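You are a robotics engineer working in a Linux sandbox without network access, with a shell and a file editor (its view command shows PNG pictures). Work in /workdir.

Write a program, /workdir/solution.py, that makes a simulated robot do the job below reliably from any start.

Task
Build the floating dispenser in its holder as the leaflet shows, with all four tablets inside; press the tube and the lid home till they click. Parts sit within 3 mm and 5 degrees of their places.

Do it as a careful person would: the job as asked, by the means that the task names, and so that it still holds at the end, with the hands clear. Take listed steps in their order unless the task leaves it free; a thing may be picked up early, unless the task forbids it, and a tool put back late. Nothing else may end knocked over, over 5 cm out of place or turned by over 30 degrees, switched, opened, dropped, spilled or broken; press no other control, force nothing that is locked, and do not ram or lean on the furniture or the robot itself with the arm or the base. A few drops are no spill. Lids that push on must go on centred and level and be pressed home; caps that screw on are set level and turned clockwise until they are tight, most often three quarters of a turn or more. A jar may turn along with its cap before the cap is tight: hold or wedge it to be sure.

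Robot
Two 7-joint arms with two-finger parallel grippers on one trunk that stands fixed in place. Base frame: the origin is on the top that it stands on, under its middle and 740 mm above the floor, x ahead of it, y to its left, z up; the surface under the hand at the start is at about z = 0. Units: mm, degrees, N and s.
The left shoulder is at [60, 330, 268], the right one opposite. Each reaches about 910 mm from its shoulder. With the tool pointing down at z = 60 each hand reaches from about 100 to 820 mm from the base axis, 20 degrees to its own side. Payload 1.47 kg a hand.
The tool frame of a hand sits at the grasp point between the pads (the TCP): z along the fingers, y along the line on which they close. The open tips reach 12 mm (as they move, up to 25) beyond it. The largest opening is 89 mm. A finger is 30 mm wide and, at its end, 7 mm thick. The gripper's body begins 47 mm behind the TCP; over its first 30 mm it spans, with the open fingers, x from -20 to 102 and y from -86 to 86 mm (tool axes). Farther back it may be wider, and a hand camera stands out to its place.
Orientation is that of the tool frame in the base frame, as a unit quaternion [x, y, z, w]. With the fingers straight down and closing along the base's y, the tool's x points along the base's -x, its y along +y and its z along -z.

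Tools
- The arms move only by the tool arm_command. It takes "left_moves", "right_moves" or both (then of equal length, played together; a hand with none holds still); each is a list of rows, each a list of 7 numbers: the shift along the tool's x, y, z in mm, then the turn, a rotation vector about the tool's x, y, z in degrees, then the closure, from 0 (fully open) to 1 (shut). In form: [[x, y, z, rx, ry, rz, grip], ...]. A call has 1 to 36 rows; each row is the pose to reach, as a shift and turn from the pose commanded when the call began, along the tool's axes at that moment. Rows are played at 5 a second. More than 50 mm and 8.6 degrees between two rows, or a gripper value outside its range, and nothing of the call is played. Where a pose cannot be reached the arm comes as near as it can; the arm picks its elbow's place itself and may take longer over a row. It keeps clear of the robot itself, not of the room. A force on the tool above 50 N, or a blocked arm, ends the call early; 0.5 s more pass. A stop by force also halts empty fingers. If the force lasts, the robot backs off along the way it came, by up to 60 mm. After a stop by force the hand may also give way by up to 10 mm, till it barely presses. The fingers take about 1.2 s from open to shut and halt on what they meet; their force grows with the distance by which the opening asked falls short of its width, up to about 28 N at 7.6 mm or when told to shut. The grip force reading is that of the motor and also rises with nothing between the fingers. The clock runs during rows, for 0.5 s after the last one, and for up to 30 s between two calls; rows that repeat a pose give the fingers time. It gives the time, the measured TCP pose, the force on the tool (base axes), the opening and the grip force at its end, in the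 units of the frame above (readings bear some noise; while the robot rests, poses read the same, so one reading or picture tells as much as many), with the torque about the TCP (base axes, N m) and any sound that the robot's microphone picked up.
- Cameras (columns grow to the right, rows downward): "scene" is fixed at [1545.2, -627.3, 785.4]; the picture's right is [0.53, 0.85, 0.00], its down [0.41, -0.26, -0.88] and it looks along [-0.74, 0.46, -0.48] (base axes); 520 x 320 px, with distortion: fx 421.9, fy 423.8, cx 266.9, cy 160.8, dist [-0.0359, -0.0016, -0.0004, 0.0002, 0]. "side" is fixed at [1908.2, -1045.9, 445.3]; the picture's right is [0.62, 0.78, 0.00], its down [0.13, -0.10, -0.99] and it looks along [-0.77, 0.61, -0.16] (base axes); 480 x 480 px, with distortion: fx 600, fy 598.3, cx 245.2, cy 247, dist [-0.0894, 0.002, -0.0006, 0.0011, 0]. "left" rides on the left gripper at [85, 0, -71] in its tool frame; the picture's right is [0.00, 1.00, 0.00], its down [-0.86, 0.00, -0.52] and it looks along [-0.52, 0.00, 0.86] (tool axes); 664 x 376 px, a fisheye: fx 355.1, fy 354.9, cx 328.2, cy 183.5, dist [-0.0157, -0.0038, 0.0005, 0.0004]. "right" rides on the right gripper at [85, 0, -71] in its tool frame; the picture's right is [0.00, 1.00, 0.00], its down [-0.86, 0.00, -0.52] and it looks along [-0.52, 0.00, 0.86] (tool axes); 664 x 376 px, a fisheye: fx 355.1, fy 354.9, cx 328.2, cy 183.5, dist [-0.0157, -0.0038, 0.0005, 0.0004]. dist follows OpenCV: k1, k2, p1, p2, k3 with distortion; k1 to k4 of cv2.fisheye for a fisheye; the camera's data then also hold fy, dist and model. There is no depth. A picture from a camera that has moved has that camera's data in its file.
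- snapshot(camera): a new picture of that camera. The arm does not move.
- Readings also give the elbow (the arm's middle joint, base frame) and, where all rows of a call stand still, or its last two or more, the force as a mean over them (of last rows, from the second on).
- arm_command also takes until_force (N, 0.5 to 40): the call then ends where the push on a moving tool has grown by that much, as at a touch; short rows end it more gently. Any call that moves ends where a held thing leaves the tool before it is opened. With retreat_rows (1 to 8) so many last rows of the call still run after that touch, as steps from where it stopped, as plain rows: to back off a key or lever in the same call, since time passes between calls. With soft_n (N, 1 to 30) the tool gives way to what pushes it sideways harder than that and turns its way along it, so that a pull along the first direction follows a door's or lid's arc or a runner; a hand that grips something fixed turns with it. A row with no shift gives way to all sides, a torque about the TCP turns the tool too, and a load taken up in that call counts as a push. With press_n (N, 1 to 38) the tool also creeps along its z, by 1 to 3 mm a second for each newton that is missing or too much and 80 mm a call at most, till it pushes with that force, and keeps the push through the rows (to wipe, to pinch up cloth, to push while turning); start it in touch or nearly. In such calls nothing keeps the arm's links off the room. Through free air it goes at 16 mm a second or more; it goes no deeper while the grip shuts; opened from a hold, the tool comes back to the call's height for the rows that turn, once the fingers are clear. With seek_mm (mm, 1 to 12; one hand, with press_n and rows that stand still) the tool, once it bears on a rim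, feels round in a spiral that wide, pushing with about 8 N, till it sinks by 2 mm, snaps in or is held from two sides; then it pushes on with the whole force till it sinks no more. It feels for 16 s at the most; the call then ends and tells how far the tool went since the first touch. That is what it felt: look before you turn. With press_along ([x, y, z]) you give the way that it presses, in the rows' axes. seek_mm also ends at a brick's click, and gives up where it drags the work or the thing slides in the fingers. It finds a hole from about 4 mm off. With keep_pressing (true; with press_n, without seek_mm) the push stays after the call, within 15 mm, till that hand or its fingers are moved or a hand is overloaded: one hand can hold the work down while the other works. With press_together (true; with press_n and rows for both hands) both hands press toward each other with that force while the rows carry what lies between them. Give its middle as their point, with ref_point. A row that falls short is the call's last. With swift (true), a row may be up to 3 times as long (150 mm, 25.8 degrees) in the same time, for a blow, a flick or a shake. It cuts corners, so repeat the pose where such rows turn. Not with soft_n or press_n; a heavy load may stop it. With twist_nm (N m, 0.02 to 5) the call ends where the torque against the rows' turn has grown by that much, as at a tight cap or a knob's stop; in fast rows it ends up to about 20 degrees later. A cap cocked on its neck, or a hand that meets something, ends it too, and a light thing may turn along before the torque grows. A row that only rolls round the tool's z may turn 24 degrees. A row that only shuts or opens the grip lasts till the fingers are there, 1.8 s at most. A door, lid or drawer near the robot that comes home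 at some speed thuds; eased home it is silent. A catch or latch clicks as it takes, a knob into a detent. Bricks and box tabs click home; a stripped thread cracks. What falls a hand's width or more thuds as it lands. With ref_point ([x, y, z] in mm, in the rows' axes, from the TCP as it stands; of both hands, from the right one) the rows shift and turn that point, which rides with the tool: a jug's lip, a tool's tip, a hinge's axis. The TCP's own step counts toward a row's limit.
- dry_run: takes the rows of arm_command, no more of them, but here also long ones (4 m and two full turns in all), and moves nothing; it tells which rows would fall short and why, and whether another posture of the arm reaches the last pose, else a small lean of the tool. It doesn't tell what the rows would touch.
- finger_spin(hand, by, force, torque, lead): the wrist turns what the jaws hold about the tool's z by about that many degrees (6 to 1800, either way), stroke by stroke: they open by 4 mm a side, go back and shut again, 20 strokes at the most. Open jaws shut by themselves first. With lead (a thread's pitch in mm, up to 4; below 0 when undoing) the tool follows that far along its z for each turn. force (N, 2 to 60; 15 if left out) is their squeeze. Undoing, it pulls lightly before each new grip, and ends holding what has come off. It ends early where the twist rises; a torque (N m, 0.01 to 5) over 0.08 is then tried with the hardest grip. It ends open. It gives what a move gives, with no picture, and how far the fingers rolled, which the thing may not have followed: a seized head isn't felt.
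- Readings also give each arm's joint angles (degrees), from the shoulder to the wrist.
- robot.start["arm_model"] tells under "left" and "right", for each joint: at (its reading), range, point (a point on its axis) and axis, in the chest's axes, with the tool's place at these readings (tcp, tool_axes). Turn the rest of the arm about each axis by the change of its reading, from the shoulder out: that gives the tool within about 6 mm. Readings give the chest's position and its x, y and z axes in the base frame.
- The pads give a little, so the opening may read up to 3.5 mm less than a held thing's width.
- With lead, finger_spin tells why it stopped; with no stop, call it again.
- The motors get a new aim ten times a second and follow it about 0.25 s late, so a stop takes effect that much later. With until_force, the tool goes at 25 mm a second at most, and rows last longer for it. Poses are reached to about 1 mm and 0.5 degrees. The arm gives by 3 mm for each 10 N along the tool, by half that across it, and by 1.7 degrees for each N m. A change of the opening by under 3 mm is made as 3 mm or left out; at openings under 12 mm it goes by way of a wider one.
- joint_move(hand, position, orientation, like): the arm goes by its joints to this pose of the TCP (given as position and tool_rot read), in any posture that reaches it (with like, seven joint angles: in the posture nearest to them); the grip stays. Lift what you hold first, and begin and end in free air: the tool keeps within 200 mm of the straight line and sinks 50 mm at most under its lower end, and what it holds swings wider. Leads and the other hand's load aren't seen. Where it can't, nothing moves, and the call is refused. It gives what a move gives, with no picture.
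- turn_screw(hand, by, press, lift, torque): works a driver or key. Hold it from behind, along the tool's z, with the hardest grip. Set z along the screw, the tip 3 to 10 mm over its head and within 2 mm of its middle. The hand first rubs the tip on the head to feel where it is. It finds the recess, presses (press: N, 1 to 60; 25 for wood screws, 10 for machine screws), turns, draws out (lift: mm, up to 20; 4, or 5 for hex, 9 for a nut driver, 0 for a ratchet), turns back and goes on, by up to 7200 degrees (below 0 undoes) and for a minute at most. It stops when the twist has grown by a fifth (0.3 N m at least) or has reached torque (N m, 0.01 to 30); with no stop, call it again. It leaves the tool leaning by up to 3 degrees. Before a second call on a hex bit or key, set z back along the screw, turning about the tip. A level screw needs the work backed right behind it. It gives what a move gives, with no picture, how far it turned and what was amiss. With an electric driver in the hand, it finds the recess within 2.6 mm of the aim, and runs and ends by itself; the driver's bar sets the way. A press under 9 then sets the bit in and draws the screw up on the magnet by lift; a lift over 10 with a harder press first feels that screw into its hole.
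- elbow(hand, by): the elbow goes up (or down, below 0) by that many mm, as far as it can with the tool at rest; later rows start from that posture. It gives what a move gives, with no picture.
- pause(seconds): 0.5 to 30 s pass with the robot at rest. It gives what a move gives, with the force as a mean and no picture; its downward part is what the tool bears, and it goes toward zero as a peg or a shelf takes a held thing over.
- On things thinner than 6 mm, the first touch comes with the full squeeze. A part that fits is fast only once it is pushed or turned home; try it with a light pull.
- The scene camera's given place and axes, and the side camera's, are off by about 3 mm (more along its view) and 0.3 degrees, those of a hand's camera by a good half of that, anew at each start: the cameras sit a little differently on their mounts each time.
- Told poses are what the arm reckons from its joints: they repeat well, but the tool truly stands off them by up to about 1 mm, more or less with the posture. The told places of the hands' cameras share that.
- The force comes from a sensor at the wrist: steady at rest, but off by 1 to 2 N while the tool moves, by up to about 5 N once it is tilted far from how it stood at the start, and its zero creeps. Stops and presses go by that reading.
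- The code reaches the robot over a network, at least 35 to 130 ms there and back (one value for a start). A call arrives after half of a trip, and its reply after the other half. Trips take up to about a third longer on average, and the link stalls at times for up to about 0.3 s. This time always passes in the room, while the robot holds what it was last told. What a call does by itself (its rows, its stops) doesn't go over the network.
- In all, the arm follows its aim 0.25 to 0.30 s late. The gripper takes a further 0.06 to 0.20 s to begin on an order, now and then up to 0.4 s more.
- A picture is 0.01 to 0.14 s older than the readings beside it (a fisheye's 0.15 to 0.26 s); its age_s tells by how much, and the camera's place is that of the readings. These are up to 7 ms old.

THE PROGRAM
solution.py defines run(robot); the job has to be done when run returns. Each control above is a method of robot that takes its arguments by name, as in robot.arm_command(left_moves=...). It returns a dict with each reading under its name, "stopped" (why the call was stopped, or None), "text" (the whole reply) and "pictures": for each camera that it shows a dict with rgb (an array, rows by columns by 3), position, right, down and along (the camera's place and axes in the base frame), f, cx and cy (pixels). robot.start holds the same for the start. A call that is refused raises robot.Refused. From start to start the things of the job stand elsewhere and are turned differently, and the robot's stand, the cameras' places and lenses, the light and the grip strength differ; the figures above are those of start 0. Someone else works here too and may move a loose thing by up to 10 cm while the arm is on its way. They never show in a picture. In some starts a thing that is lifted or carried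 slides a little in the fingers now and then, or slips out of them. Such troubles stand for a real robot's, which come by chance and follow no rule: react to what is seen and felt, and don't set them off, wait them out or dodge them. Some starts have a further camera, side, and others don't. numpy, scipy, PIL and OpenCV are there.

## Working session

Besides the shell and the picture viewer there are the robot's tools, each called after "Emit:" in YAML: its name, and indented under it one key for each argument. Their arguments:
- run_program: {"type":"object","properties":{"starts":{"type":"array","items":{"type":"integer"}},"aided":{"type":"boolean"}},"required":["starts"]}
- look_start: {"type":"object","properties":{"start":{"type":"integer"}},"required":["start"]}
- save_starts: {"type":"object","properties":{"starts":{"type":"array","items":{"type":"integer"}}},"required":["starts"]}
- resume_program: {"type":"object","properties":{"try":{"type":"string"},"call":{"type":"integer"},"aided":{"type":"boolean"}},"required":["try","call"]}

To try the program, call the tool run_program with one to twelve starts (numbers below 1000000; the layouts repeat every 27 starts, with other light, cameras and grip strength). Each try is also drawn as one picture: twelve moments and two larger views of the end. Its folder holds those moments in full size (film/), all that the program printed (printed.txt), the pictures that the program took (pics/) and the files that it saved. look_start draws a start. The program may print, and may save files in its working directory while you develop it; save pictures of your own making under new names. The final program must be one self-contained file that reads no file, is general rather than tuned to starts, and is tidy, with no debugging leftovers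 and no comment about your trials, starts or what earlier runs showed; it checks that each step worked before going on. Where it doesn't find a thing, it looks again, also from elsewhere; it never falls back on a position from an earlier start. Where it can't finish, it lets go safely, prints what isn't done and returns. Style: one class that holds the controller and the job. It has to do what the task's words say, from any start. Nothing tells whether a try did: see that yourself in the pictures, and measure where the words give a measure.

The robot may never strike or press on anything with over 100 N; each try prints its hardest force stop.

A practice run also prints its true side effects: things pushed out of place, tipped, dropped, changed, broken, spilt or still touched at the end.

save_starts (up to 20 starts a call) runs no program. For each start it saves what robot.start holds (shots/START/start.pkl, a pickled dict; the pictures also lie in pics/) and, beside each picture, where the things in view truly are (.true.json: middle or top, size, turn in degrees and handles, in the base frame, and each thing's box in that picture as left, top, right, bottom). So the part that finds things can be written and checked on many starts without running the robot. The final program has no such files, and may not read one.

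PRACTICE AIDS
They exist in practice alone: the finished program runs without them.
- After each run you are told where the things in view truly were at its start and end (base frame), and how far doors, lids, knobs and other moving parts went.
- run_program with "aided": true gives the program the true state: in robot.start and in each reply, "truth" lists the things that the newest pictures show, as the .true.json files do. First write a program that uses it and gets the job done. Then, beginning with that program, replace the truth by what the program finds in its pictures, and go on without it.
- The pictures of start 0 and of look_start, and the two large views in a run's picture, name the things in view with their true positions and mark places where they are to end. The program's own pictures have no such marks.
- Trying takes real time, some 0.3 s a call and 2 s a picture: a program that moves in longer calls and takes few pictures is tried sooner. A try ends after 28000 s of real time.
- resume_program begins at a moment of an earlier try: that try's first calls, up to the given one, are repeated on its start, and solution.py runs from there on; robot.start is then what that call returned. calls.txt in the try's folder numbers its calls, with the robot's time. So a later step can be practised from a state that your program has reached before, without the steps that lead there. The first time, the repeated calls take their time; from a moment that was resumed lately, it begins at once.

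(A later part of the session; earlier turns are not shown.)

```bash
cd /workdir && wc -l src/*.py && ls runs | tail -5 && cat dev/build.sh && cat src/10_head.py src/20_parts.py
```

```text
    85 src/10_head.py
   143 src/20_parts.py
   192 src/30_vision.py
   468 src/40_finding.py
   245 src/50_arms.py
  1015 src/60_job.py
  2148 total
066_start20
066_start21
066_start22
066_start23
066_start24
#!/bin/bash
# usage: build.sh [extra dev files appended]   -> logging build;   build.sh final -> tidy build
cd /workdir
if [ "$1" = final ]; then cat src/*.py | grep -v 'self\.debug' > solution.py; else cat src/*.py dev/debug.py "$@" > solution.py; fi
python -c "import ast;ast.parse(open('/workdir/solution.py').read())"
"""Builds the floating dispenser in its holder, in the leaflet's order: flow sleeve, ballast
weight, tablet tube (pressed home), four tablets, float, lid (pressed home).

Units are mm, degrees and N; positions are in the robot's base frame unless told otherwise.
"""
from itertools import islice
from types import SimpleNamespace

import cv2
import numpy as np
from scipy import ndimage
from scipy.optimize import least_squares
from scipy.spatial.transform import Rotation

# ------------------------------------------------------------------------------------------
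# The robot
# ------------------------------------------------------------------------------------------
HANDS = ("left", "right")
SIDE = {"left": 1, "right": -1}
OTHER = {"left": "right", "right": "left"}
UP = np.array([0.0, 0.0, 1.0])
TOOL_DOWN = np.diag([-1.0, 1.0, -1.0])
FULL_OPENING = 89.0
CAMERA_PLACE = np.array([85.0, 0.0, -71.0])
CAMERA_PITCH = 31.1
ROW_SHIFT, ROW_TURN, CALL_ROWS = 42.0, 8.0, 21
STRAIGHTEST_ELBOW = 42.0
PEDESTAL_RADIUS = 78.0
# Places (for the left hand; mirrored for the right) and tilts from which the table is first looked over.
SURVEY_POSES = (((400, 170, 410), 0), ((250, 190, 375), -31), ((480, 200, 410), 20), ((400, 240, 470), -10))


def turn(vector):
    """Rotation matrix of a rotation vector in degrees."""
    return Rotation.from_rotvec(vector, degrees=True).as_matrix()


def turn_between(first, second):
    """Rotation vector, in the base frame, that takes one orientation to another."""
    return Rotation.from_matrix(second @ first.T).as_rotvec(degrees=True)


def unit(vector):
    return vector / (np.linalg.norm(vector, axis=-1, keepdims=True) + 1e-12)


def wrap(angle):
    return (angle + 180.0) % 360.0 - 180.0


def heading(vector):
    return np.degrees(np.arctan2(vector[1], vector[0]))


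def level(angle):
    """Horizontal unit vector with the given heading."""
    return np.array([np.cos(np.radians(angle)), np.sin(np.radians(angle)), 0.0])


def slant(axis):
    """Angle between a unit vector and the vertical."""
    return np.degrees(np.arccos(np.clip(axis[2], -1.0, 1.0)))


def attitude(yaw, tilt=0.0):
    """Tool orientation whose camera faces `yaw` and whose fingers lean by `tilt` that way."""
    return turn([0, 0, yaw]) @ turn([0, -tilt, 0]) @ TOOL_DOWN


def yaw_and_tilt(rot):
    yaw = heading(rot[:, 1]) - 90.0
    return yaw, np.degrees(np.arctan2(rot[:, 2] @ level(yaw), -rot[2, 2]))


def frame_along(axis):
    """Any orientation whose z is the given axis."""
    first = unit(np.cross([0.0, 1.0, 0.0] if abs(axis[1]) < 0.9 else [1.0, 0.0, 0.0], axis))
    return np.column_stack([first, np.cross(axis, first), axis])


def tip_reach(opening):
    """How far the finger tips stand beyond the TCP; the fingers swing on 55 mm links."""
    return np.sqrt(55.0 ** 2 - (opening / 2 - 9.0) ** 2) - 30.0


# ------------------------------------------------------------------------------------------
# The parts
# ------------------------------------------------------------------------------------------
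def round_part(colour, section, rims, walls, outline, core, **more):
    """A body of revolution. `section` is its (radius, height) polygon, `rims` are the circles
    that show as edges, `walls` its cylinders (radius, from, to); the circles `outline` bound its
    patch of colour from outside and `core` from inside. Heights are kept from the part's middle."""
    section = np.array(section, float)
    radius, height = section.max(0)
    solid = np.zeros((int(height * 4) + 9, int(radius * 4) + 9), np.uint8)
    cv2.fillPoly(solid, [np.round(section * 4 + [0, 4]).astype(np.int32)], 1)
    solid = cv2.erode(solid, np.ones((5, 5), np.uint8))
    middle = np.array([0.0, height / 2])
    return SimpleNamespace(
        colour=colour, radius=radius, height=height, solid=solid, section=section - middle,
        rims=np.array(rims, float) - middle, outline=np.array(outline, float) - middle,
        core=np.array(core, float) - middle,
        walls=np.array(walls, float).reshape(-1, 3) - [0.0, height / 2, height / 2], **more)


# width: where it is gripped; grip: height of the finger tips over its foot for building it in;
# lowest: the same for shifting or turning it; seat: height of its foot in the finished dispenser.
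PARTS = {
    "sleeve": round_part(
        "blue",
        [(0, 0), (25, 0), (26, 1), (26, 58), (23.5, 58), (23.5, 18), (18, 18), (18, 4), (0, 4)],
        rims=[(25.8, 58), (23.5, 58), (25.6, 0.6)], walls=[(26, 2, 56)],
        outline=[(25.6, 0.5), (26, 58)], core=[(25.6, 0.5), (26, 58)],
        width=52.0, grip=36.0, lowest=25.0, seat=12.0),
    "ballast": round_part(
        "pale", [(0, 0), (15.5, 0), (17, 1.5), (17, 11.5), (15.5, 13), (0, 13)],
        rims=[(15.4, 13), (17, 1.5)], walls=[],
        outline=[(17, 2), (17, 12)], core=[(16, 0.5), (16, 12.5)],
        width=34.0, grip=4.5, lowest=3.0, seat=16.5),
    "tube": round_part(
        "pale",
        [(0, 0), (20.5, 0), (22.2, 2), (22.2, 69.5), (28, 69.5), (28, 73.5), (22.2, 73.5),
         (22.2, 125), (20.1, 125), (20.1, 3.5), (0, 3.5)],
        rims=[(20.7, 125), (28, 73.5), (28, 70), (22, 1.5)],
        walls=[(22.2, 4, 68), (22.2, 76, 123)],
        outline=[(21.5, 0.5), (28, 69.5), (28, 73.5), (22.2, 125)], core=[(21.5, 1), (22.2, 125)],
        width=44.4, grip=76.0, lowest=76.0, seat=30.5),
    "tablet": round_part(
        "pale", [(0, 0), (15.8, 0), (18, 2.3), (18, 13.7), (15.8, 16), (0, 16)],
        rims=[(16, 16), (18, 13.7), (18, 2.3), (16, 0)], walls=[(18, 4, 12)],
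        outline=[(17.5, 4), (17.5, 15)], core=[(16.5, 0.5), (16.5, 15.5)],
        width=36.0, grip=7.0, lowest=3.0, seat=34.0),
    "float": round_part(
        "pale",
        [(22.5, 0), (50, 0), (68.4, 9), (68.4, 14), (60, 19), (27.8, 25), (27.8, 38), (22.5, 38)],
        rims=[(27.7, 37.7), (22.5, 37.7), (67.6, 14)], walls=[],
        outline=[(68, 14), (27.8, 38)], core=[(66, 15)],
        width=55.6, grip=27.0, lowest=26.5, seat=104.0),
    "lid": round_part(
        "blue", [(22.7, 0), (26.4, 0), (26.4, 16), (25.4, 17), (0, 17), (0, 13), (22.7, 13)],
        rims=[(26.2, 16.4), (26.2, 0.5), (22.7, 0)], walls=[(26.4, 4, 13)],
        outline=[(26.3, 0.5), (26.3, 16.4)], core=[(26.3, 0.5), (26.3, 16.4)],
        width=52.8, grip=5.0, lowest=3.0, seat=142.5),
}
# What shows from above once a part is built in: its edges, and a circle on its upper face.
TOP_RIMS = {"sleeve": [(25.8, 58), (23.5, 58)], "tube": [(22.2, 125), (20.1, 125)], "float": [(68.2, 14)],
            "lid": [(26.2, 16.4)]}
TOP_FACES = {"sleeve": (24.7, 58), "ballast": (9, 13), "tube": (21.1, 125), "float": (45, 21.8), "lid": (14, 17)}
BUILD_ORDER = ("sleeve", "ballast", "tube", "tablet", "tablet", "tablet", "tablet", "float", "lid")
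LOOKS_LIKE = {"ballast": "tablet"}      # both are found as pale discs, then told apart by tint and width
TINT_LIMIT, WIDEST_BALLAST = 0.33, 34.4
OPEN_END = {"sleeve": 1, "lid": -1}     # which way along its axis a cup is open
DROPPED_IN = ("ballast", "tablet")      # the fingers don't fit in beside these
TUBE_REST_SLANT, TUBE_REST_HEIGHT = 85.0, 27.3   # the lying tube rests on its flange and one end

# Handling
PRESS_FORCES = {"tube": (16, 22, 28, 34), "lid": (12, 16, 20)}
PRESSING_OPENING = 35.0
TIPPING_OPENING, TIPPING_START, TIPPING_STROKE = 50.0, 16.5, 21.0   # for the ballast on its edge in the sleeve
PUSH_STROKE = 28.0                      # for a disc on its edge on the table
FINGER_ROOM = 24.0                      # how much wider than a part the fingers open
LOOSE_TOP, LIFT = 60.0, 75.0            # the height that carried things keep above, and how far they are lifted
MOST_SETBACKS, MOST_SLACK = 18, 30.0

# The holder, the leaflet's stand and the wall behind the table
PLATE_HALF, PLATE_TOP = 55.0, 12.0
BOLT_OFFSET, BOLT_RADIUS, BOLT_TOP = 42.9, 7.0, 14.5
SOCKET_RADIUS, SOCKET_TOP = 33.5, 34.0
LEAFLET_HALF, LEAFLET_DEPTH, LEAFLET_TOP, LEAFLET_LEAN = 210.0, 193.0, 265.0, 27.0
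WALL_GAP = 10.0


def thing(kind, centre, axis=UP, **more):
    """A part at a place; its axis points from its foot to its top."""
    return SimpleNamespace(kind=kind, centre=np.array(centre, float), axis=np.array(axis, float), **more)


def seen_from_above(kind):
    """A part's shape with only those edges that show once it is built in."""
    shape = PARTS[kind]
    return SimpleNamespace(**{**vars(shape), "rims": np.array(TOP_RIMS[kind]) - [0.0, shape.height / 2], "walls": []})


def top_of(part):
    return part.centre[2] + PARTS[part.kind].height / 2


def foot_of(part):
    return part.centre[2] - PARTS[part.kind].height / 2


def circles(radii_and_heights, count):
    """Points and tangents on circles round the z axis."""
    angle = np.linspace(0, 2 * np.pi, count, endpoint=False)
    radius, height = np.asarray(radii_and_heights, float).T[:, :, None]
    points = np.stack([radius * np.cos(angle), radius * np.sin(angle), height + 0 * angle], -1)
    tangents = np.broadcast_to(np.stack([-np.sin(angle), np.cos(angle), 0 * angle], -1), points.shape)
    return points.reshape(-1, 3), tangents.reshape(-1, 3)


def visible_edges(shape, centre, axis, eye):
    """Points and tangents on those edges of a part that can be seen from `eye`."""
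    frame = frame_along(axis)
    eye = (eye - centre) @ frame
    points, tangents = ([each] for each in circles(shape.rims, 72))
    for radius, low, high in shape.walls:
        away = np.hypot(eye[0], eye[1])
        if away > 1.2 * radius:
            heights = np.arange(low, high, 2.5)
            for side in (-1, 1):
                foot = radius * level(heading(eye) + side * np.degrees(np.arccos(radius / away)))
                points.append(foot + heights[:, None] * UP)
                tangents.append(np.tile(UP, (len(heights), 1)))
    points, tangents = np.vstack(points), np.vstack(tangents)
    steps = np.arange(0.5, np.hypot(2 * shape.radius, shape.height), 1.0)
    sight = points[:, None] + unit(eye - points)[:, None] * steps[:, None]
    rows = np.clip((sight[..., 2] + shape.height / 2) * 4 + 4.5, 0, shape.solid.shape[0] - 1)
    columns = np.minimum(np.hypot(sight[..., 0], sight[..., 1]) * 4 + 0.5, shape.solid.shape[1] - 1)
    seen = ~shape.solid[rows.astype(int), columns.astype(int)].any(1)
    return points[seen] @ frame.T + centre, tangents[seen] @ frame.T


def bolt_places(holder):
    """The four bolt heads of a holder given as (x, y, yaw)."""
    return np.array([[holder[0], holder[1], BOLT_TOP] + np.sqrt(2) * BOLT_OFFSET * level(holder[2] + angle)
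                     for angle in (45, 135, 225, 315)])
```

```bash
cd /workdir && cat src/40_finding.py
```

```text
# ------------------------------------------------------------------------------------------
# Finding the holder, the leaflet and the wall
# ------------------------------------------------------------------------------------------
CELL = 5.0
GROUND = np.stack(np.meshgrid(np.arange(-100, 1400, CELL), np.arange(-900, 900, CELL), indexing="ij"), -1)


def ground_maps(views, height=0.0):
    """Maps from above: where any view shows bare table, and where the views show pale or dark."""
    points = np.dstack([GROUND, np.full(GROUND.shape[:2], height)])
    counts = {name: np.zeros(GROUND.shape[:2]) for name in ("table", "pale", "dark", "free")}
    for view in views:
        pixels = project(view, points)
        for name, count in counts.items():
            count += sample(colour_masks(view)[name].astype(np.float32), pixels) * in_picture(view, pixels, 1)
    table = ndimage.binary_opening(counts["table"] > 0.6, iterations=2)
    labels = ndimage.label(table)[0]
    table &= labels == np.bincount(labels[table], minlength=1).argmax()
    shares = {name: counts[name] / np.maximum(counts["free"], 1) * ~table for name in ("pale", "dark")}
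    return dict(table=table * 1.0, covered=(counts["free"] > 0.5) & ~table, **shares)


def best_match(layers, size, yaws):
    """Score, place and yaw at which a pattern fits best. A layer is a map and a function that
    tells which places (ahead, aside) of the pattern should show on that map."""
    steps = np.arange(-size, size + 1, CELL)
    x, y = np.meshgrid(steps, steps, indexing="ij")
    best = (-np.inf, None, None)
    for yaw in yaws:
        cos, sin, _ = level(yaw)
        score = 0
        for image, region in layers:
            kernel = region(cos * x + sin * y, abs(cos * y - sin * x)).astype(np.float32)
            score = score + cv2.filter2D(image.astype(np.float32), -1, kernel / kernel.sum(), borderType=0)
        if score.max() / len(layers) > best[0]:
            best = (score.max() / len(layers), GROUND[np.unravel_index(score.argmax(), score.shape)], yaw)
    return best


def find_holder(views):
    """The dark square plate as (x, y, yaw), or None."""
    maps = ground_maps(views, PLATE_TOP)
    dark = maps["dark"] * (np.linalg.norm(GROUND, axis=-1) > 110)
    score, place, yaw = best_match(
        [(dark, lambda ahead, aside: np.maximum(abs(ahead), aside) < PLATE_HALF),
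         (maps["table"], lambda ahead, aside: abs(np.maximum(abs(ahead), aside) - PLATE_HALF - 8) < 8)],
        110, range(-44, 46, 2))
    return np.array([*place, yaw]) if score > 0.7 else None


def find_leaflet(views):
    """The middle of the leaflet's lower edge and the way in which it leans, or None."""
    maps = ground_maps(views)
    score, place, yaw = best_match(
        [(maps["table"], lambda ahead, aside: (abs(ahead + 12) < 12) & (aside < LEAFLET_HALF)),
         (maps["pale"], lambda ahead, aside: (abs(ahead - 12) < 12) & (aside < LEAFLET_HALF)),
         (maps["covered"], lambda ahead, aside: (abs(ahead - 90) < 90) & (aside < LEAFLET_HALF)),
         (maps["table"], lambda ahead, aside: (abs(ahead - 45) < 45) & (abs(aside - LEAFLET_HALF - 15) < 15))],
        290, np.arange(-135, 135, 1.5))
    return np.array([*place, yaw]) if score > 0.75 else None


def find_wall(views, holder, leaflet):
    """The wall behind the leaflet, which runs along the table: its direction and its distance."""
    away = level(holder[2] + 90 * np.round((leaflet[2] - holder[2]) / 90))[:2]
    cells = GROUND[ground_maps(views)["table"] > 0]
    strips = np.round(cells @ [-away[1], away[0]] / 40)
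    edge = np.percentile([(cells[strips == strip] @ away).max() for strip in np.unique(strips)], 75)
    behind = leaflet[:2] + LEAFLET_DEPTH * level(leaflet[2])[:2]
    return np.append(away, 0.0), max(edge, behind @ away) + WALL_GAP


def bolt_pixels(view, holder):
    """Pixels of the holder's bolt heads near where they are expected; NaN for those not seen."""
    places, grey = bolt_places(holder), view.rgb.mean(-1)
    rows, columns = np.indices(grey.shape)
    found = np.full((4, 2), np.nan)
    for index, place in enumerate(places):
        pixel, scale = project(view, place), view.focal[0] / np.linalg.norm(place - view.pos)
        if not in_picture(view, pixel, 13 * scale) or behind_fingers(view, place[None], 6.0)[0]:
            continue
        for radius in (11.0, 9.5, 9.5, 7.6, 7.6):
            near = np.hypot(columns - pixel[0], rows - pixel[1]) < radius * scale
            low, high = np.percentile(grey[near], [25, 88])
            weight = np.clip((grey[near] - low) / (high - low + 1e-6) * 2.5 - 0.5, 0, 1) + 1e-9
            pixel = np.array([weight @ columns[near], weight @ rows[near]]) / weight.sum()
        if high > 1.3 * low:
            found[index] = pixel
    return found


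def fit_holder_and_mount(views, holder):
    """Fits the holder and the error of a hand camera's mount to the bolts in that hand's views.
    Gives both, or None where too few bolts agree."""
    mount = np.zeros(6)
    for _ in range(2):
        pixels = np.array([bolt_pixels(remounted(view, mount), holder) for view in views])
        seen = ~np.isnan(pixels[..., 0])
        if seen.sum() < 6:
            return None

        def misfit(values):
            model = np.array([project(remounted(view, values[3:]), bolt_places(values)) for view in views])
            return np.concatenate([(model - pixels)[seen].ravel(), values[3:6] * 0.15, values[6:] * 1.5])

        result = least_squares(misfit, np.concatenate([holder, mount]), loss="cauchy", f_scale=0.7)
        holder, mount = result.x[:3], result.x[3:]
    return (holder, mount) if np.percentile(abs(result.fun[:-6]), 75) < 1.0 else None


# ------------------------------------------------------------------------------------------
# Finding the loose parts
# ------------------------------------------------------------------------------------------
def rest_height(kind, lying):
    """How high the middle of a part is when it rests on the table."""
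    if lying:
        return TUBE_REST_HEIGHT if kind == "tube" else PARTS[kind].radius
    return PARTS[kind].height / 2


def lying_slant(kind):
    return TUBE_REST_SLANT if kind == "tube" else 90.0


def resting(kind, place, lying_towards=None):
    """A part at rest on the table: upright, or lying with its top towards a heading."""
    if lying_towards is None:
        return thing(kind, [*place[:2], rest_height(kind, False)])
    lean = np.radians(lying_slant(kind))
    return thing(kind, [*place[:2], rest_height(kind, True)], np.sin(lean) * level(lying_towards) + np.cos(lean) * UP)


def is_lying(part):
    return bool(45 < slant(part.axis) < 135)


def is_on_edge(part):
    return part.kind in DROPPED_IN and is_lying(part)


def is_unusual(part):
    """Whether a part rests otherwise than it is laid out: the tube lying, the others upright."""
    return is_lying(part) != (part.kind == "tube") or slant(part.axis) > 135


def is_perched(part):
    """Whether a part rests on something higher than the table."""
    return part.centre[2] > rest_height(part.kind, is_lying(part)) + 3.5


def patch_maps(view, colour):
    """A view's patches of one colour, and four layers: how well each pixel suits the inside of
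    such a part, how well its surroundings, whether it shows table, and whether it is in sight."""
    masks = colour_masks(view)
    if (colour, "patches") not in masks:
        solid = cv2.morphologyEx(masks[colour].astype(np.uint8), cv2.MORPH_CLOSE, np.ones((3, 3), np.uint8)) > 0
        labels = ndimage.label(ndimage.binary_fill_holes(solid) & ~solid)[0]
        holes = (labels > 0) & (np.bincount(labels.ravel())[labels] < 0.06 * labels.size)
        patches = solid | holes
        solid |= holes & ~masks["table"]
        inside = np.where(solid, 1.0, np.where(masks["table"], 0.0, 0.4))
        around = np.where(masks["table"], 1.0, np.where(solid, 0.0, 0.75))
        layers = np.dstack([inside, around, masks["table"], masks["free"]]) * masks["free"][..., None]
        masks[colour, "patches"] = patches, cv2.GaussianBlur(layers.astype(np.float32), (0, 0), 0.8)
    return masks[colour, "patches"]


def silhouette(view, part, core=False):
    """A part's convex outline in a view. Its core leaves out what may be lost in the shade; of a
    disc on its edge, that is all but the top of its rim."""
    shape = PARTS[part.kind]
    corners = circles(shape.core if core else shape.outline, 24)[0] @ frame_along(part.axis).T + part.centre
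    if core and shape.colour == "pale" and part.kind != "float":
        corners = corners[corners[:, 2] > (0.85 if is_on_edge(part) else 0.3) * corners[:, 2].max()]
    return cv2.convexHull(project(view, corners).astype(np.float32), clockwise=False)[:, 0]


def covers(view, part, point, margin):
    """Whether a point lies within a part's silhouette, widened by `margin` pixels."""
    return cv2.pointPolygonTest(silhouette(view, part), tuple(map(float, project(view, point))), True) > -margin


def rim_pixels(hull, widening):
    """Evenly spaced pixels round a convex outline that is widened by so many pixels."""
    hull = np.vstack([hull, hull[:1]])
    run = np.append(0, np.cumsum(np.linalg.norm(np.diff(hull, axis=0), axis=1)))
    rim = np.column_stack([np.interp(np.linspace(0, run[-1], 48, endpoint=False), run, each) for each in hull.T])
    return rim + widening * unit(np.roll(rim, -1, 0) - np.roll(rim, 1, 0))[:, ::-1] * [1, -1]


def outline_match(view, part, span, count=9):
    """Slides a part's outline over the table by up to `span`. Gives the best match with the
    view's colours, the share of the outline that is in sight, and the shift."""
    steps = np.linspace(-span, span, count)
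    shifts = np.stack(np.meshgrid(steps, steps, 0.0), -1).reshape(-1, 3)
    slide = (project(view, part.centre + shifts) - project(view, part.centre))[:, None]
    slack = view.focal[0] / np.linalg.norm(part.centre - view.pos) * (0.6 + 0.7 * span / (count - 1))
    layers, core = patch_maps(view, PARTS[part.kind].colour)[1], rim_pixels(silhouette(view, part, True), -0.5 - slack)
    inner, deeper = sample(layers, slide + core), sample(layers, slide + 0.6 * core + 0.4 * core.mean(0))
    outer = sample(layers, slide + rim_pixels(silhouette(view, part), 2.0 + slack))
    seen = np.minimum(inner[..., 3].mean(1), outer[..., 3].mean(1))
    filled = (inner[..., 0] * (1 - 0.5 * deeper[..., 2])).sum(1) / (inner[..., 3].sum(1) + 1)
    apart = outer[..., 1].sum(1) / (outer[..., 3].sum(1) + 1)
    score = (filled + apart - 1) * (outer[..., 2].mean(1) > 0.3 * seen) * (seen > 0.3)
    best = score.argmax()
    return score[best], seen[best], shifts[best]


def is_gone(view, part):
    """Whether a view shows bare table where a part is thought to be. A tablet in the shade may
    have the table's colour, but it is lighter than what lies round it."""
    core = rim_pixels(silhouette(view, part, True), 0.0)
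    inside = np.array([share * core + (1 - share) * core.mean(0) for share in (0.3, 0.6)])
    if sample(patch_maps(view, "pale")[1], inside)[..., 2].mean() < (0.7 if part.kind == "float" else 0.5):
        return False
    light, around = colour_masks(view)["light"], rim_pixels(silhouette(view, part), 4.0)
    return np.median(sample(light, inside)) < np.median(sample(light, around[None])) + 0.3


def patch_middles(view, colour):
    """Middle pixel and inner radius of each patch of a colour that has table beside it."""
    patches, layers = patch_maps(view, colour)
    depth = cv2.GaussianBlur(ndimage.distance_transform_edt(np.pad(patches, 1))[1:-1, 1:-1], (0, 0), 1.5)
    peaks = np.argwhere((depth == ndimage.maximum_filter(depth, 9)) & (depth > 2))
    middles = []
    for row, column in sorted(peaks, key=lambda peak: -depth[tuple(peak)]):
        pixel, radius = np.array([column, row]), depth[row, column]
        ring = pixel + (1.5 * radius + 3) * circles([(1, 0)], 24)[0][None, :, :2]
        if sample(layers, ring)[0, :, 2].mean() > 0.15 and all(
                np.linalg.norm(pixel - other) > 1.2 * size for other, size in middles):
            middles.append((pixel, radius))
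    return middles


def fitted_poses(view, kind, pixel, radius, allowed):
    """The best upright and the best lying pose of a part at a patch with that inner radius."""
    shape = PARTS[kind]
    for headings in [[None]] if kind in ("float", "tablet") else [[None], range(0, 180, 15)]:
        place = at_height(view, pixel, rest_height(kind, headings[0] is not None))
        distance = np.linalg.norm(place - view.pos)
        width, narrowest = radius * distance / view.focal[0], 0.35 * min(shape.radius, shape.height / 2)
        if not allowed(place) or distance > 3 * view.pos[2] or not narrowest < width < 1.35 * shape.radius + 4:
            continue
        size, best = max(shape.radius, shape.height / 2), None
        for span, turns in ((0.6 * size, headings), (0.15 * size, (-6, 0, 6)), (0.05 * size, (-2, 0, 2))):
            options = turns if best is None else [None] if best[1] is None else [best[1] + each for each in turns]
            best = max(((outline_match(view, resting(kind, place, each), span), each) for each in options),
                       key=lambda match: match[0][0])
            place = place + best[0][2]
            if best[0][0] < 0.35:
                break
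        if best[0][0] > 0.5 and best[0][1] > 0.5:
            part = resting(kind, place, best[1])
            part.view = view
            yield part


def fit_at_rest(view, part):
    """Fits a loose part to its edges. Where few of them are found, it may rest in another way."""
    def best_fit(axes, lying):
        errors = [(0, 4.0), (1, 4.0)] + [(5, 4.0)] * lying
        guesses = [thing(kind, at_height(view, project(view, part.centre), rest_height(kind, lying)), axis)
                   for kind in PARTS if LOOKS_LIKE.get(kind, kind) == part.kind for axis in axes]
        return max((fit_edges([view], guess, twists_along(np.eye(3), *errors), len(errors)) for guess in guesses),
                   key=lambda each: each.support)

    swivels = range(-90, 90, 15) if is_on_edge(part) else [0]
    best = best_fit([turn(angle * UP) @ part.axis for angle in swivels], is_lying(part))
    if best.support < 0.5 and part.kind != "float":
        sideways = [resting(part.kind, part.centre, angle).axis for angle in range(0, 180, 15)]
        other = best_fit([UP, -UP], False) if is_lying(part) else best_fit(sideways, True)
        best = other if other.support > max(best.support + 0.2, 0.6) else best
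    if part.kind in OPEN_END and not is_lying(best):
        best.axis = cup_axis(view, best)
    return best


def cup_axis(view, cup):
    """The axis of a standing sleeve or lid, by whether a dark inner wall shows within its upper rim."""
    top = PARTS[cup.kind].height / 2
    rim, wall = (surface_values(view, colour_masks(view)["light"], thing(cup.kind, cup.centre), rings)[0]
                 for rings in ([(24.7, top)], [(19, top), (21, top)]))
    if len(wall) < 80:
        return cup.axis
    return UP * OPEN_END[cup.kind] * (1 if np.median(rim) - np.percentile(wall, 15) > 0.38 else -1)


def surface_values(view, image, part, rings):
    """An image's values on circles round a part's axis, and how squarely the wall faces the camera there."""
    points, tangents = (each @ frame_along(part.axis).T for each in circles(rings, 48))
    facing = (np.cross(tangents, part.axis) * unit(view.pos - part.centre - points)).sum(1)
    pixels = project(view, part.centre + points)
    clear = in_picture(view, pixels, 1) & ~behind_fingers(view, part.centre + points, 1.0)
    return sample(image, pixels[None])[0][clear], facing[clear]


def slot_evidence(views, tube):
    """A vector along the tube, away from the end that shows slots; it is longer the plainer that is."""
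    lead = 0.0
    for view in views:
        grooves = cv2.morphologyEx(colour_masks(view)["light"], cv2.MORPH_BLACKHAT, np.ones((13, 13), np.uint8))
        ends = [surface_values(view, grooves, tube, [(22.2, end * along) for along in range(18, 52, 3)])
                for end in (-1, 1)]
        if all((facing > 0.35).sum() > 30 for _, facing in ends):
            foot, top = (values[facing > 0.35].mean() for values, facing in ends)
            lead += foot - top
    return lead * tube.axis


def other_way_round(part):
    return part.axis * [-1, -1, 1] if is_lying(part) else -part.axis


def tints(views, disc):
    """How green a disc looks in each view, the table being 1: tablets are tinted, the ballast is bare metal."""
    found = []
    for view in views:
        face = PARTS[disc.kind].height / 2 * np.sign((view.pos - disc.centre) @ disc.axis)
        image = np.dstack([colour_masks(view)["green"], view.smooth.max(-1)])
        values = surface_values(view, image, disc, [(4, face), (9, face)])[0]
        if len(values) > 60 and np.median(values[:, 1]) < 245:
            found.append(np.median(values[:, 0]))
    return found


def stack_height(view, tablet):
    """How high the top tablet in the tube reaches, by how large its dark disc looks from above."""
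    heights = np.arange(10.0, 135.0)
    rings = circles([(PARTS["tablet"].radius, height) for height in heights], 72)[0] + tablet.centre * [1, 1, 0]
    light = sample(colour_masks(view)["light"], project(view, rings).reshape(len(heights), 72, 2))
    light = ndimage.gaussian_filter1d(light, 1, axis=1, mode="wrap")
    edge = heights[ndimage.gaussian_filter1d(light, 2, axis=0, order=1).argmax(0)]
    return np.median(edge + np.roll(edge, 36)) / 2 + 2.3


def on_face(view, image, part):
    """An image's values on the middle of a disc's upper face."""
    return surface_values(view, image, part, [(radius, PARTS[part.kind].height / 2) for radius in range(3, 12, 2)])[0]


def shows_edges(view, tablet):
    """Whether edges cross the top of the stack, where a tablet that lies flat shows its smooth face."""
    slopes = ndimage.gaussian_gradient_magnitude(colour_masks(view)["light"], 1.5)
    return np.percentile(on_face(view, slopes, tablet), 95) > 0.08


def lies_flat(view, tablet):
    """Whether the top tablet is level and no higher than it is on level ones."""
    return not shows_edges(view, tablet) and stack_height(view, tablet) < top_of(tablet) + 7.5


def is_in_tube(view, tablet):
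    """Whether a view from straight above shows a tablet in the shade of the tube, on those before it."""
    light, tube = colour_masks(view)["light"], PARTS["tube"]
    rim = surface_values(view, light, thing("tube", [*tablet.centre[:2], tube.seat]), [TOP_FACES["tube"]])[0]
    return (np.percentile(on_face(view, light, tablet), 95) < np.median(rim) - 0.15
            and min(tints([view], tablet), default=1.0) > TINT_LIMIT - 0.05
            and (stack_height(view, tablet) > top_of(tablet) - 6.5 or shows_edges(view, tablet)))


def is_seated(view, part):
    """Whether a view from above shows a part in its place in the dispenser."""
    shape = PARTS[part.kind]
    if part.kind == "tablet":
        return is_in_tube(view, part)
    colour = colour_masks(view)[shape.colour].astype(np.float32)
    face = surface_values(view, colour, part, [np.array(TOP_FACES[part.kind]) - [0.0, shape.height / 2]])[0]
    return face.sum() > 0.6 * len(face) and (part.kind in DROPPED_IN or fit_from_above(view, part).support > 0.3)


def fit_from_above(view, part):
    return fit_edges([view], part, twists_along(np.eye(3), (0, 2.5), (1, 2.5), (2, 0.7)), 2, seen_from_above(part.kind))


def fit_on_edge(view, sleeve):
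    """The best fit of the ballast as standing on its edge in the sleeve's pocket."""
    shape = PARTS["ballast"]
    edges = SimpleNamespace(**{**vars(shape), "rims": np.array([(17.0, -5.0), (17.0, 5.0)])})
    centre = [*sleeve.centre[:2], shape.seat + shape.radius]
    twists = twists_along(np.eye(3), (0, 1.5), (1, 1.5), (5, 6.0))
    fits = (fit_edges([view], thing("ballast", centre, level(angle)), twists, 3, edges) for angle in range(0, 180, 20))
    return max(fits, key=lambda fit: fit.support)


def find_parts(views, kinds, allowed, built=()):
    """The loose parts of these kinds in some views, at `allowed` places and apart from those `built` in."""
    shapes = {"tablet" if kind == "ballast" else kind for kind in kinds}
    candidates = [part for view in views for colour in {PARTS[kind].colour for kind in shapes}
                  for pixel, radius in patch_middles(view, colour) for kind in shapes if PARTS[kind].colour == colour
                  for part in fitted_poses(view, kind, pixel, radius, allowed) if allowed(part.centre)]
    for part in candidates:
        matches = np.array([outline_match(view, part, 3.0 if len(views) > 1 else 0.5, 5)[:2] for view in views])
        matches[:, 0] -= 0.12 * is_unusual(part)
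        part.match = max(matches[:, 0] * (matches[:, 1] > 0.5))
        part.weight = (np.maximum(matches[:, 0] - 0.4, 0) ** 2 * matches[:, 1]).sum()
    found = []
    for part in sorted(candidates, key=lambda each: -each.weight):
        if part.match > 0.6 and not any(is_gone(view, part) for view in views) and not any(
                covers(part.view, other, part.centre, 2) or np.linalg.norm(part.centre - other.centre) < 25
                for other in [*built, *found]):
            found.append(part)
    for part in found:
        part.pointing = slot_evidence(views, part) if part.kind == "tube" else np.zeros(3)
        part.tints = tints(views, part) if part.kind == "tablet" else []
    return found


def find_on_edge(view, allowed, known):
    """The discs that stand on their edge at `allowed` places, apart from the `known` parts."""
    found = []
    for pixel, radius in patch_middles(view, "pale"):
        top = at_height(view, pixel, 1.8 * PARTS["tablet"].radius)
        distance = np.linalg.norm(top - view.pos)
        if (allowed(top) and distance < 1.8 * view.pos[2] and 3 < radius * distance / view.focal[0] < 12
                and not any(covers(view, other, top, 2) for other in [*known, *found])):
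            disc = fit_at_rest(view, resting("tablet", top, 0.0))
            match = outline_match(view, disc, 1.0, 3)[0]
            if is_lying(disc) and disc.support > 0.45 and match > 0.55:
                found.append(thing("tablet", disc.centre, disc.axis, match=match, pointing=np.zeros(3), tints=[]))
    return found


def patch_depths(view, colour, places, known):
    """How deep (mm) some places lie within a view's patches of a colour, which may go on behind the
    fingers and the `known` parts, and whether the view shows that colour at the places themselves."""
    shown, hidden = patch_maps(view, colour)[0].copy(), ~colour_masks(view)["free"]
    for part in known:
        outline = np.round(silhouette(view, part)).astype(np.int32)
        cover = cv2.dilate(cv2.fillConvexPoly(np.zeros(shown.shape, np.uint8), outline, 1), np.ones((5, 5))) > 0
        hidden, shown = hidden | cover, shown & ~(cover & (PARTS[part.kind].colour == colour))
    pixels = project(view, places)
    depth = ndimage.map_coordinates(ndimage.distance_transform_edt(shown | hidden), pixels.T[::-1], order=1, cval=999)
    return (depth * np.linalg.norm(places - view.pos, axis=1) / view.focal[0],
            ndimage.map_coordinates(shown, pixels.T[::-1], order=0))


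def fit_freely(views, part, doubt):
    """Fits a part that may rest in any way to its edges."""
    twists = twists_along(frame_along(part.axis), (0, 4.0), (1, 4.0), (2, 4.0), (3, 8.0), (4, 8.0))
    return fit_edges(views, part, doubt * twists, 3)


def find_perched(views, kind, places, supports, known):
    """A part of a kind that rests in any pose on one of the `supports` (distance functions), as
    views from several sides show it at some `places` and apart from the `known` parts; or None."""
    shape, gaps = PARTS[kind], np.min([distance(places) for distance in supports], axis=0)
    size = np.hypot(shape.radius, shape.height / 2)
    depths, shown = map(np.array, zip(*(patch_depths(view, shape.colour, places, known) for view in views)))
    score = np.minimum(depths.min(0), shape.radius) * (depths.min(0) > 5) * (shown.sum(0) > 2)
    seed = (score * np.sqrt(shown.sum(0)) * (gaps < size)).argmax()
    if not score[seed] or gaps[seed] >= size:
        return None
    core = places[(score > 0.85 * score[seed]) & (np.linalg.norm(places - places[seed], axis=1) < 1.5 * size)]
    centre, views = core.mean(0), [view for view, shows in zip(views, shown[:, seed]) if shows][-3:]
    if kind == "tube":
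        length = np.linalg.eigh((core - centre).T @ (core - centre))[1][:, -1]
        guesses = [thing(kind, centre + shift * length, way * length)
                   for way in (-1, 1) for shift in range(-30, 31, 15)]
    else:
        guesses = [thing(kind, centre, turn(lean * level(angle)) @ UP) for lean in range(0, 91, 18)
                   for angle in np.arange(0, 360, 360 / (1 + round(15 * np.sin(np.radians(lean)))))]
    fits = sorted((fit_freely(views, guess, 1.5) for guess in guesses), key=lambda fit: -fit.support)[:8]
    best = max((fit_freely(views, fit_freely(views, fit, 1.0), 0.5) for fit in fits), key=lambda fit: fit.support)
    skin = circles(shape.section, 48)[0] @ frame_along(best.axis).T + best.centre
    best.views, best.gap = views, min(distance(skin).min() for distance in supports)
    return best
```

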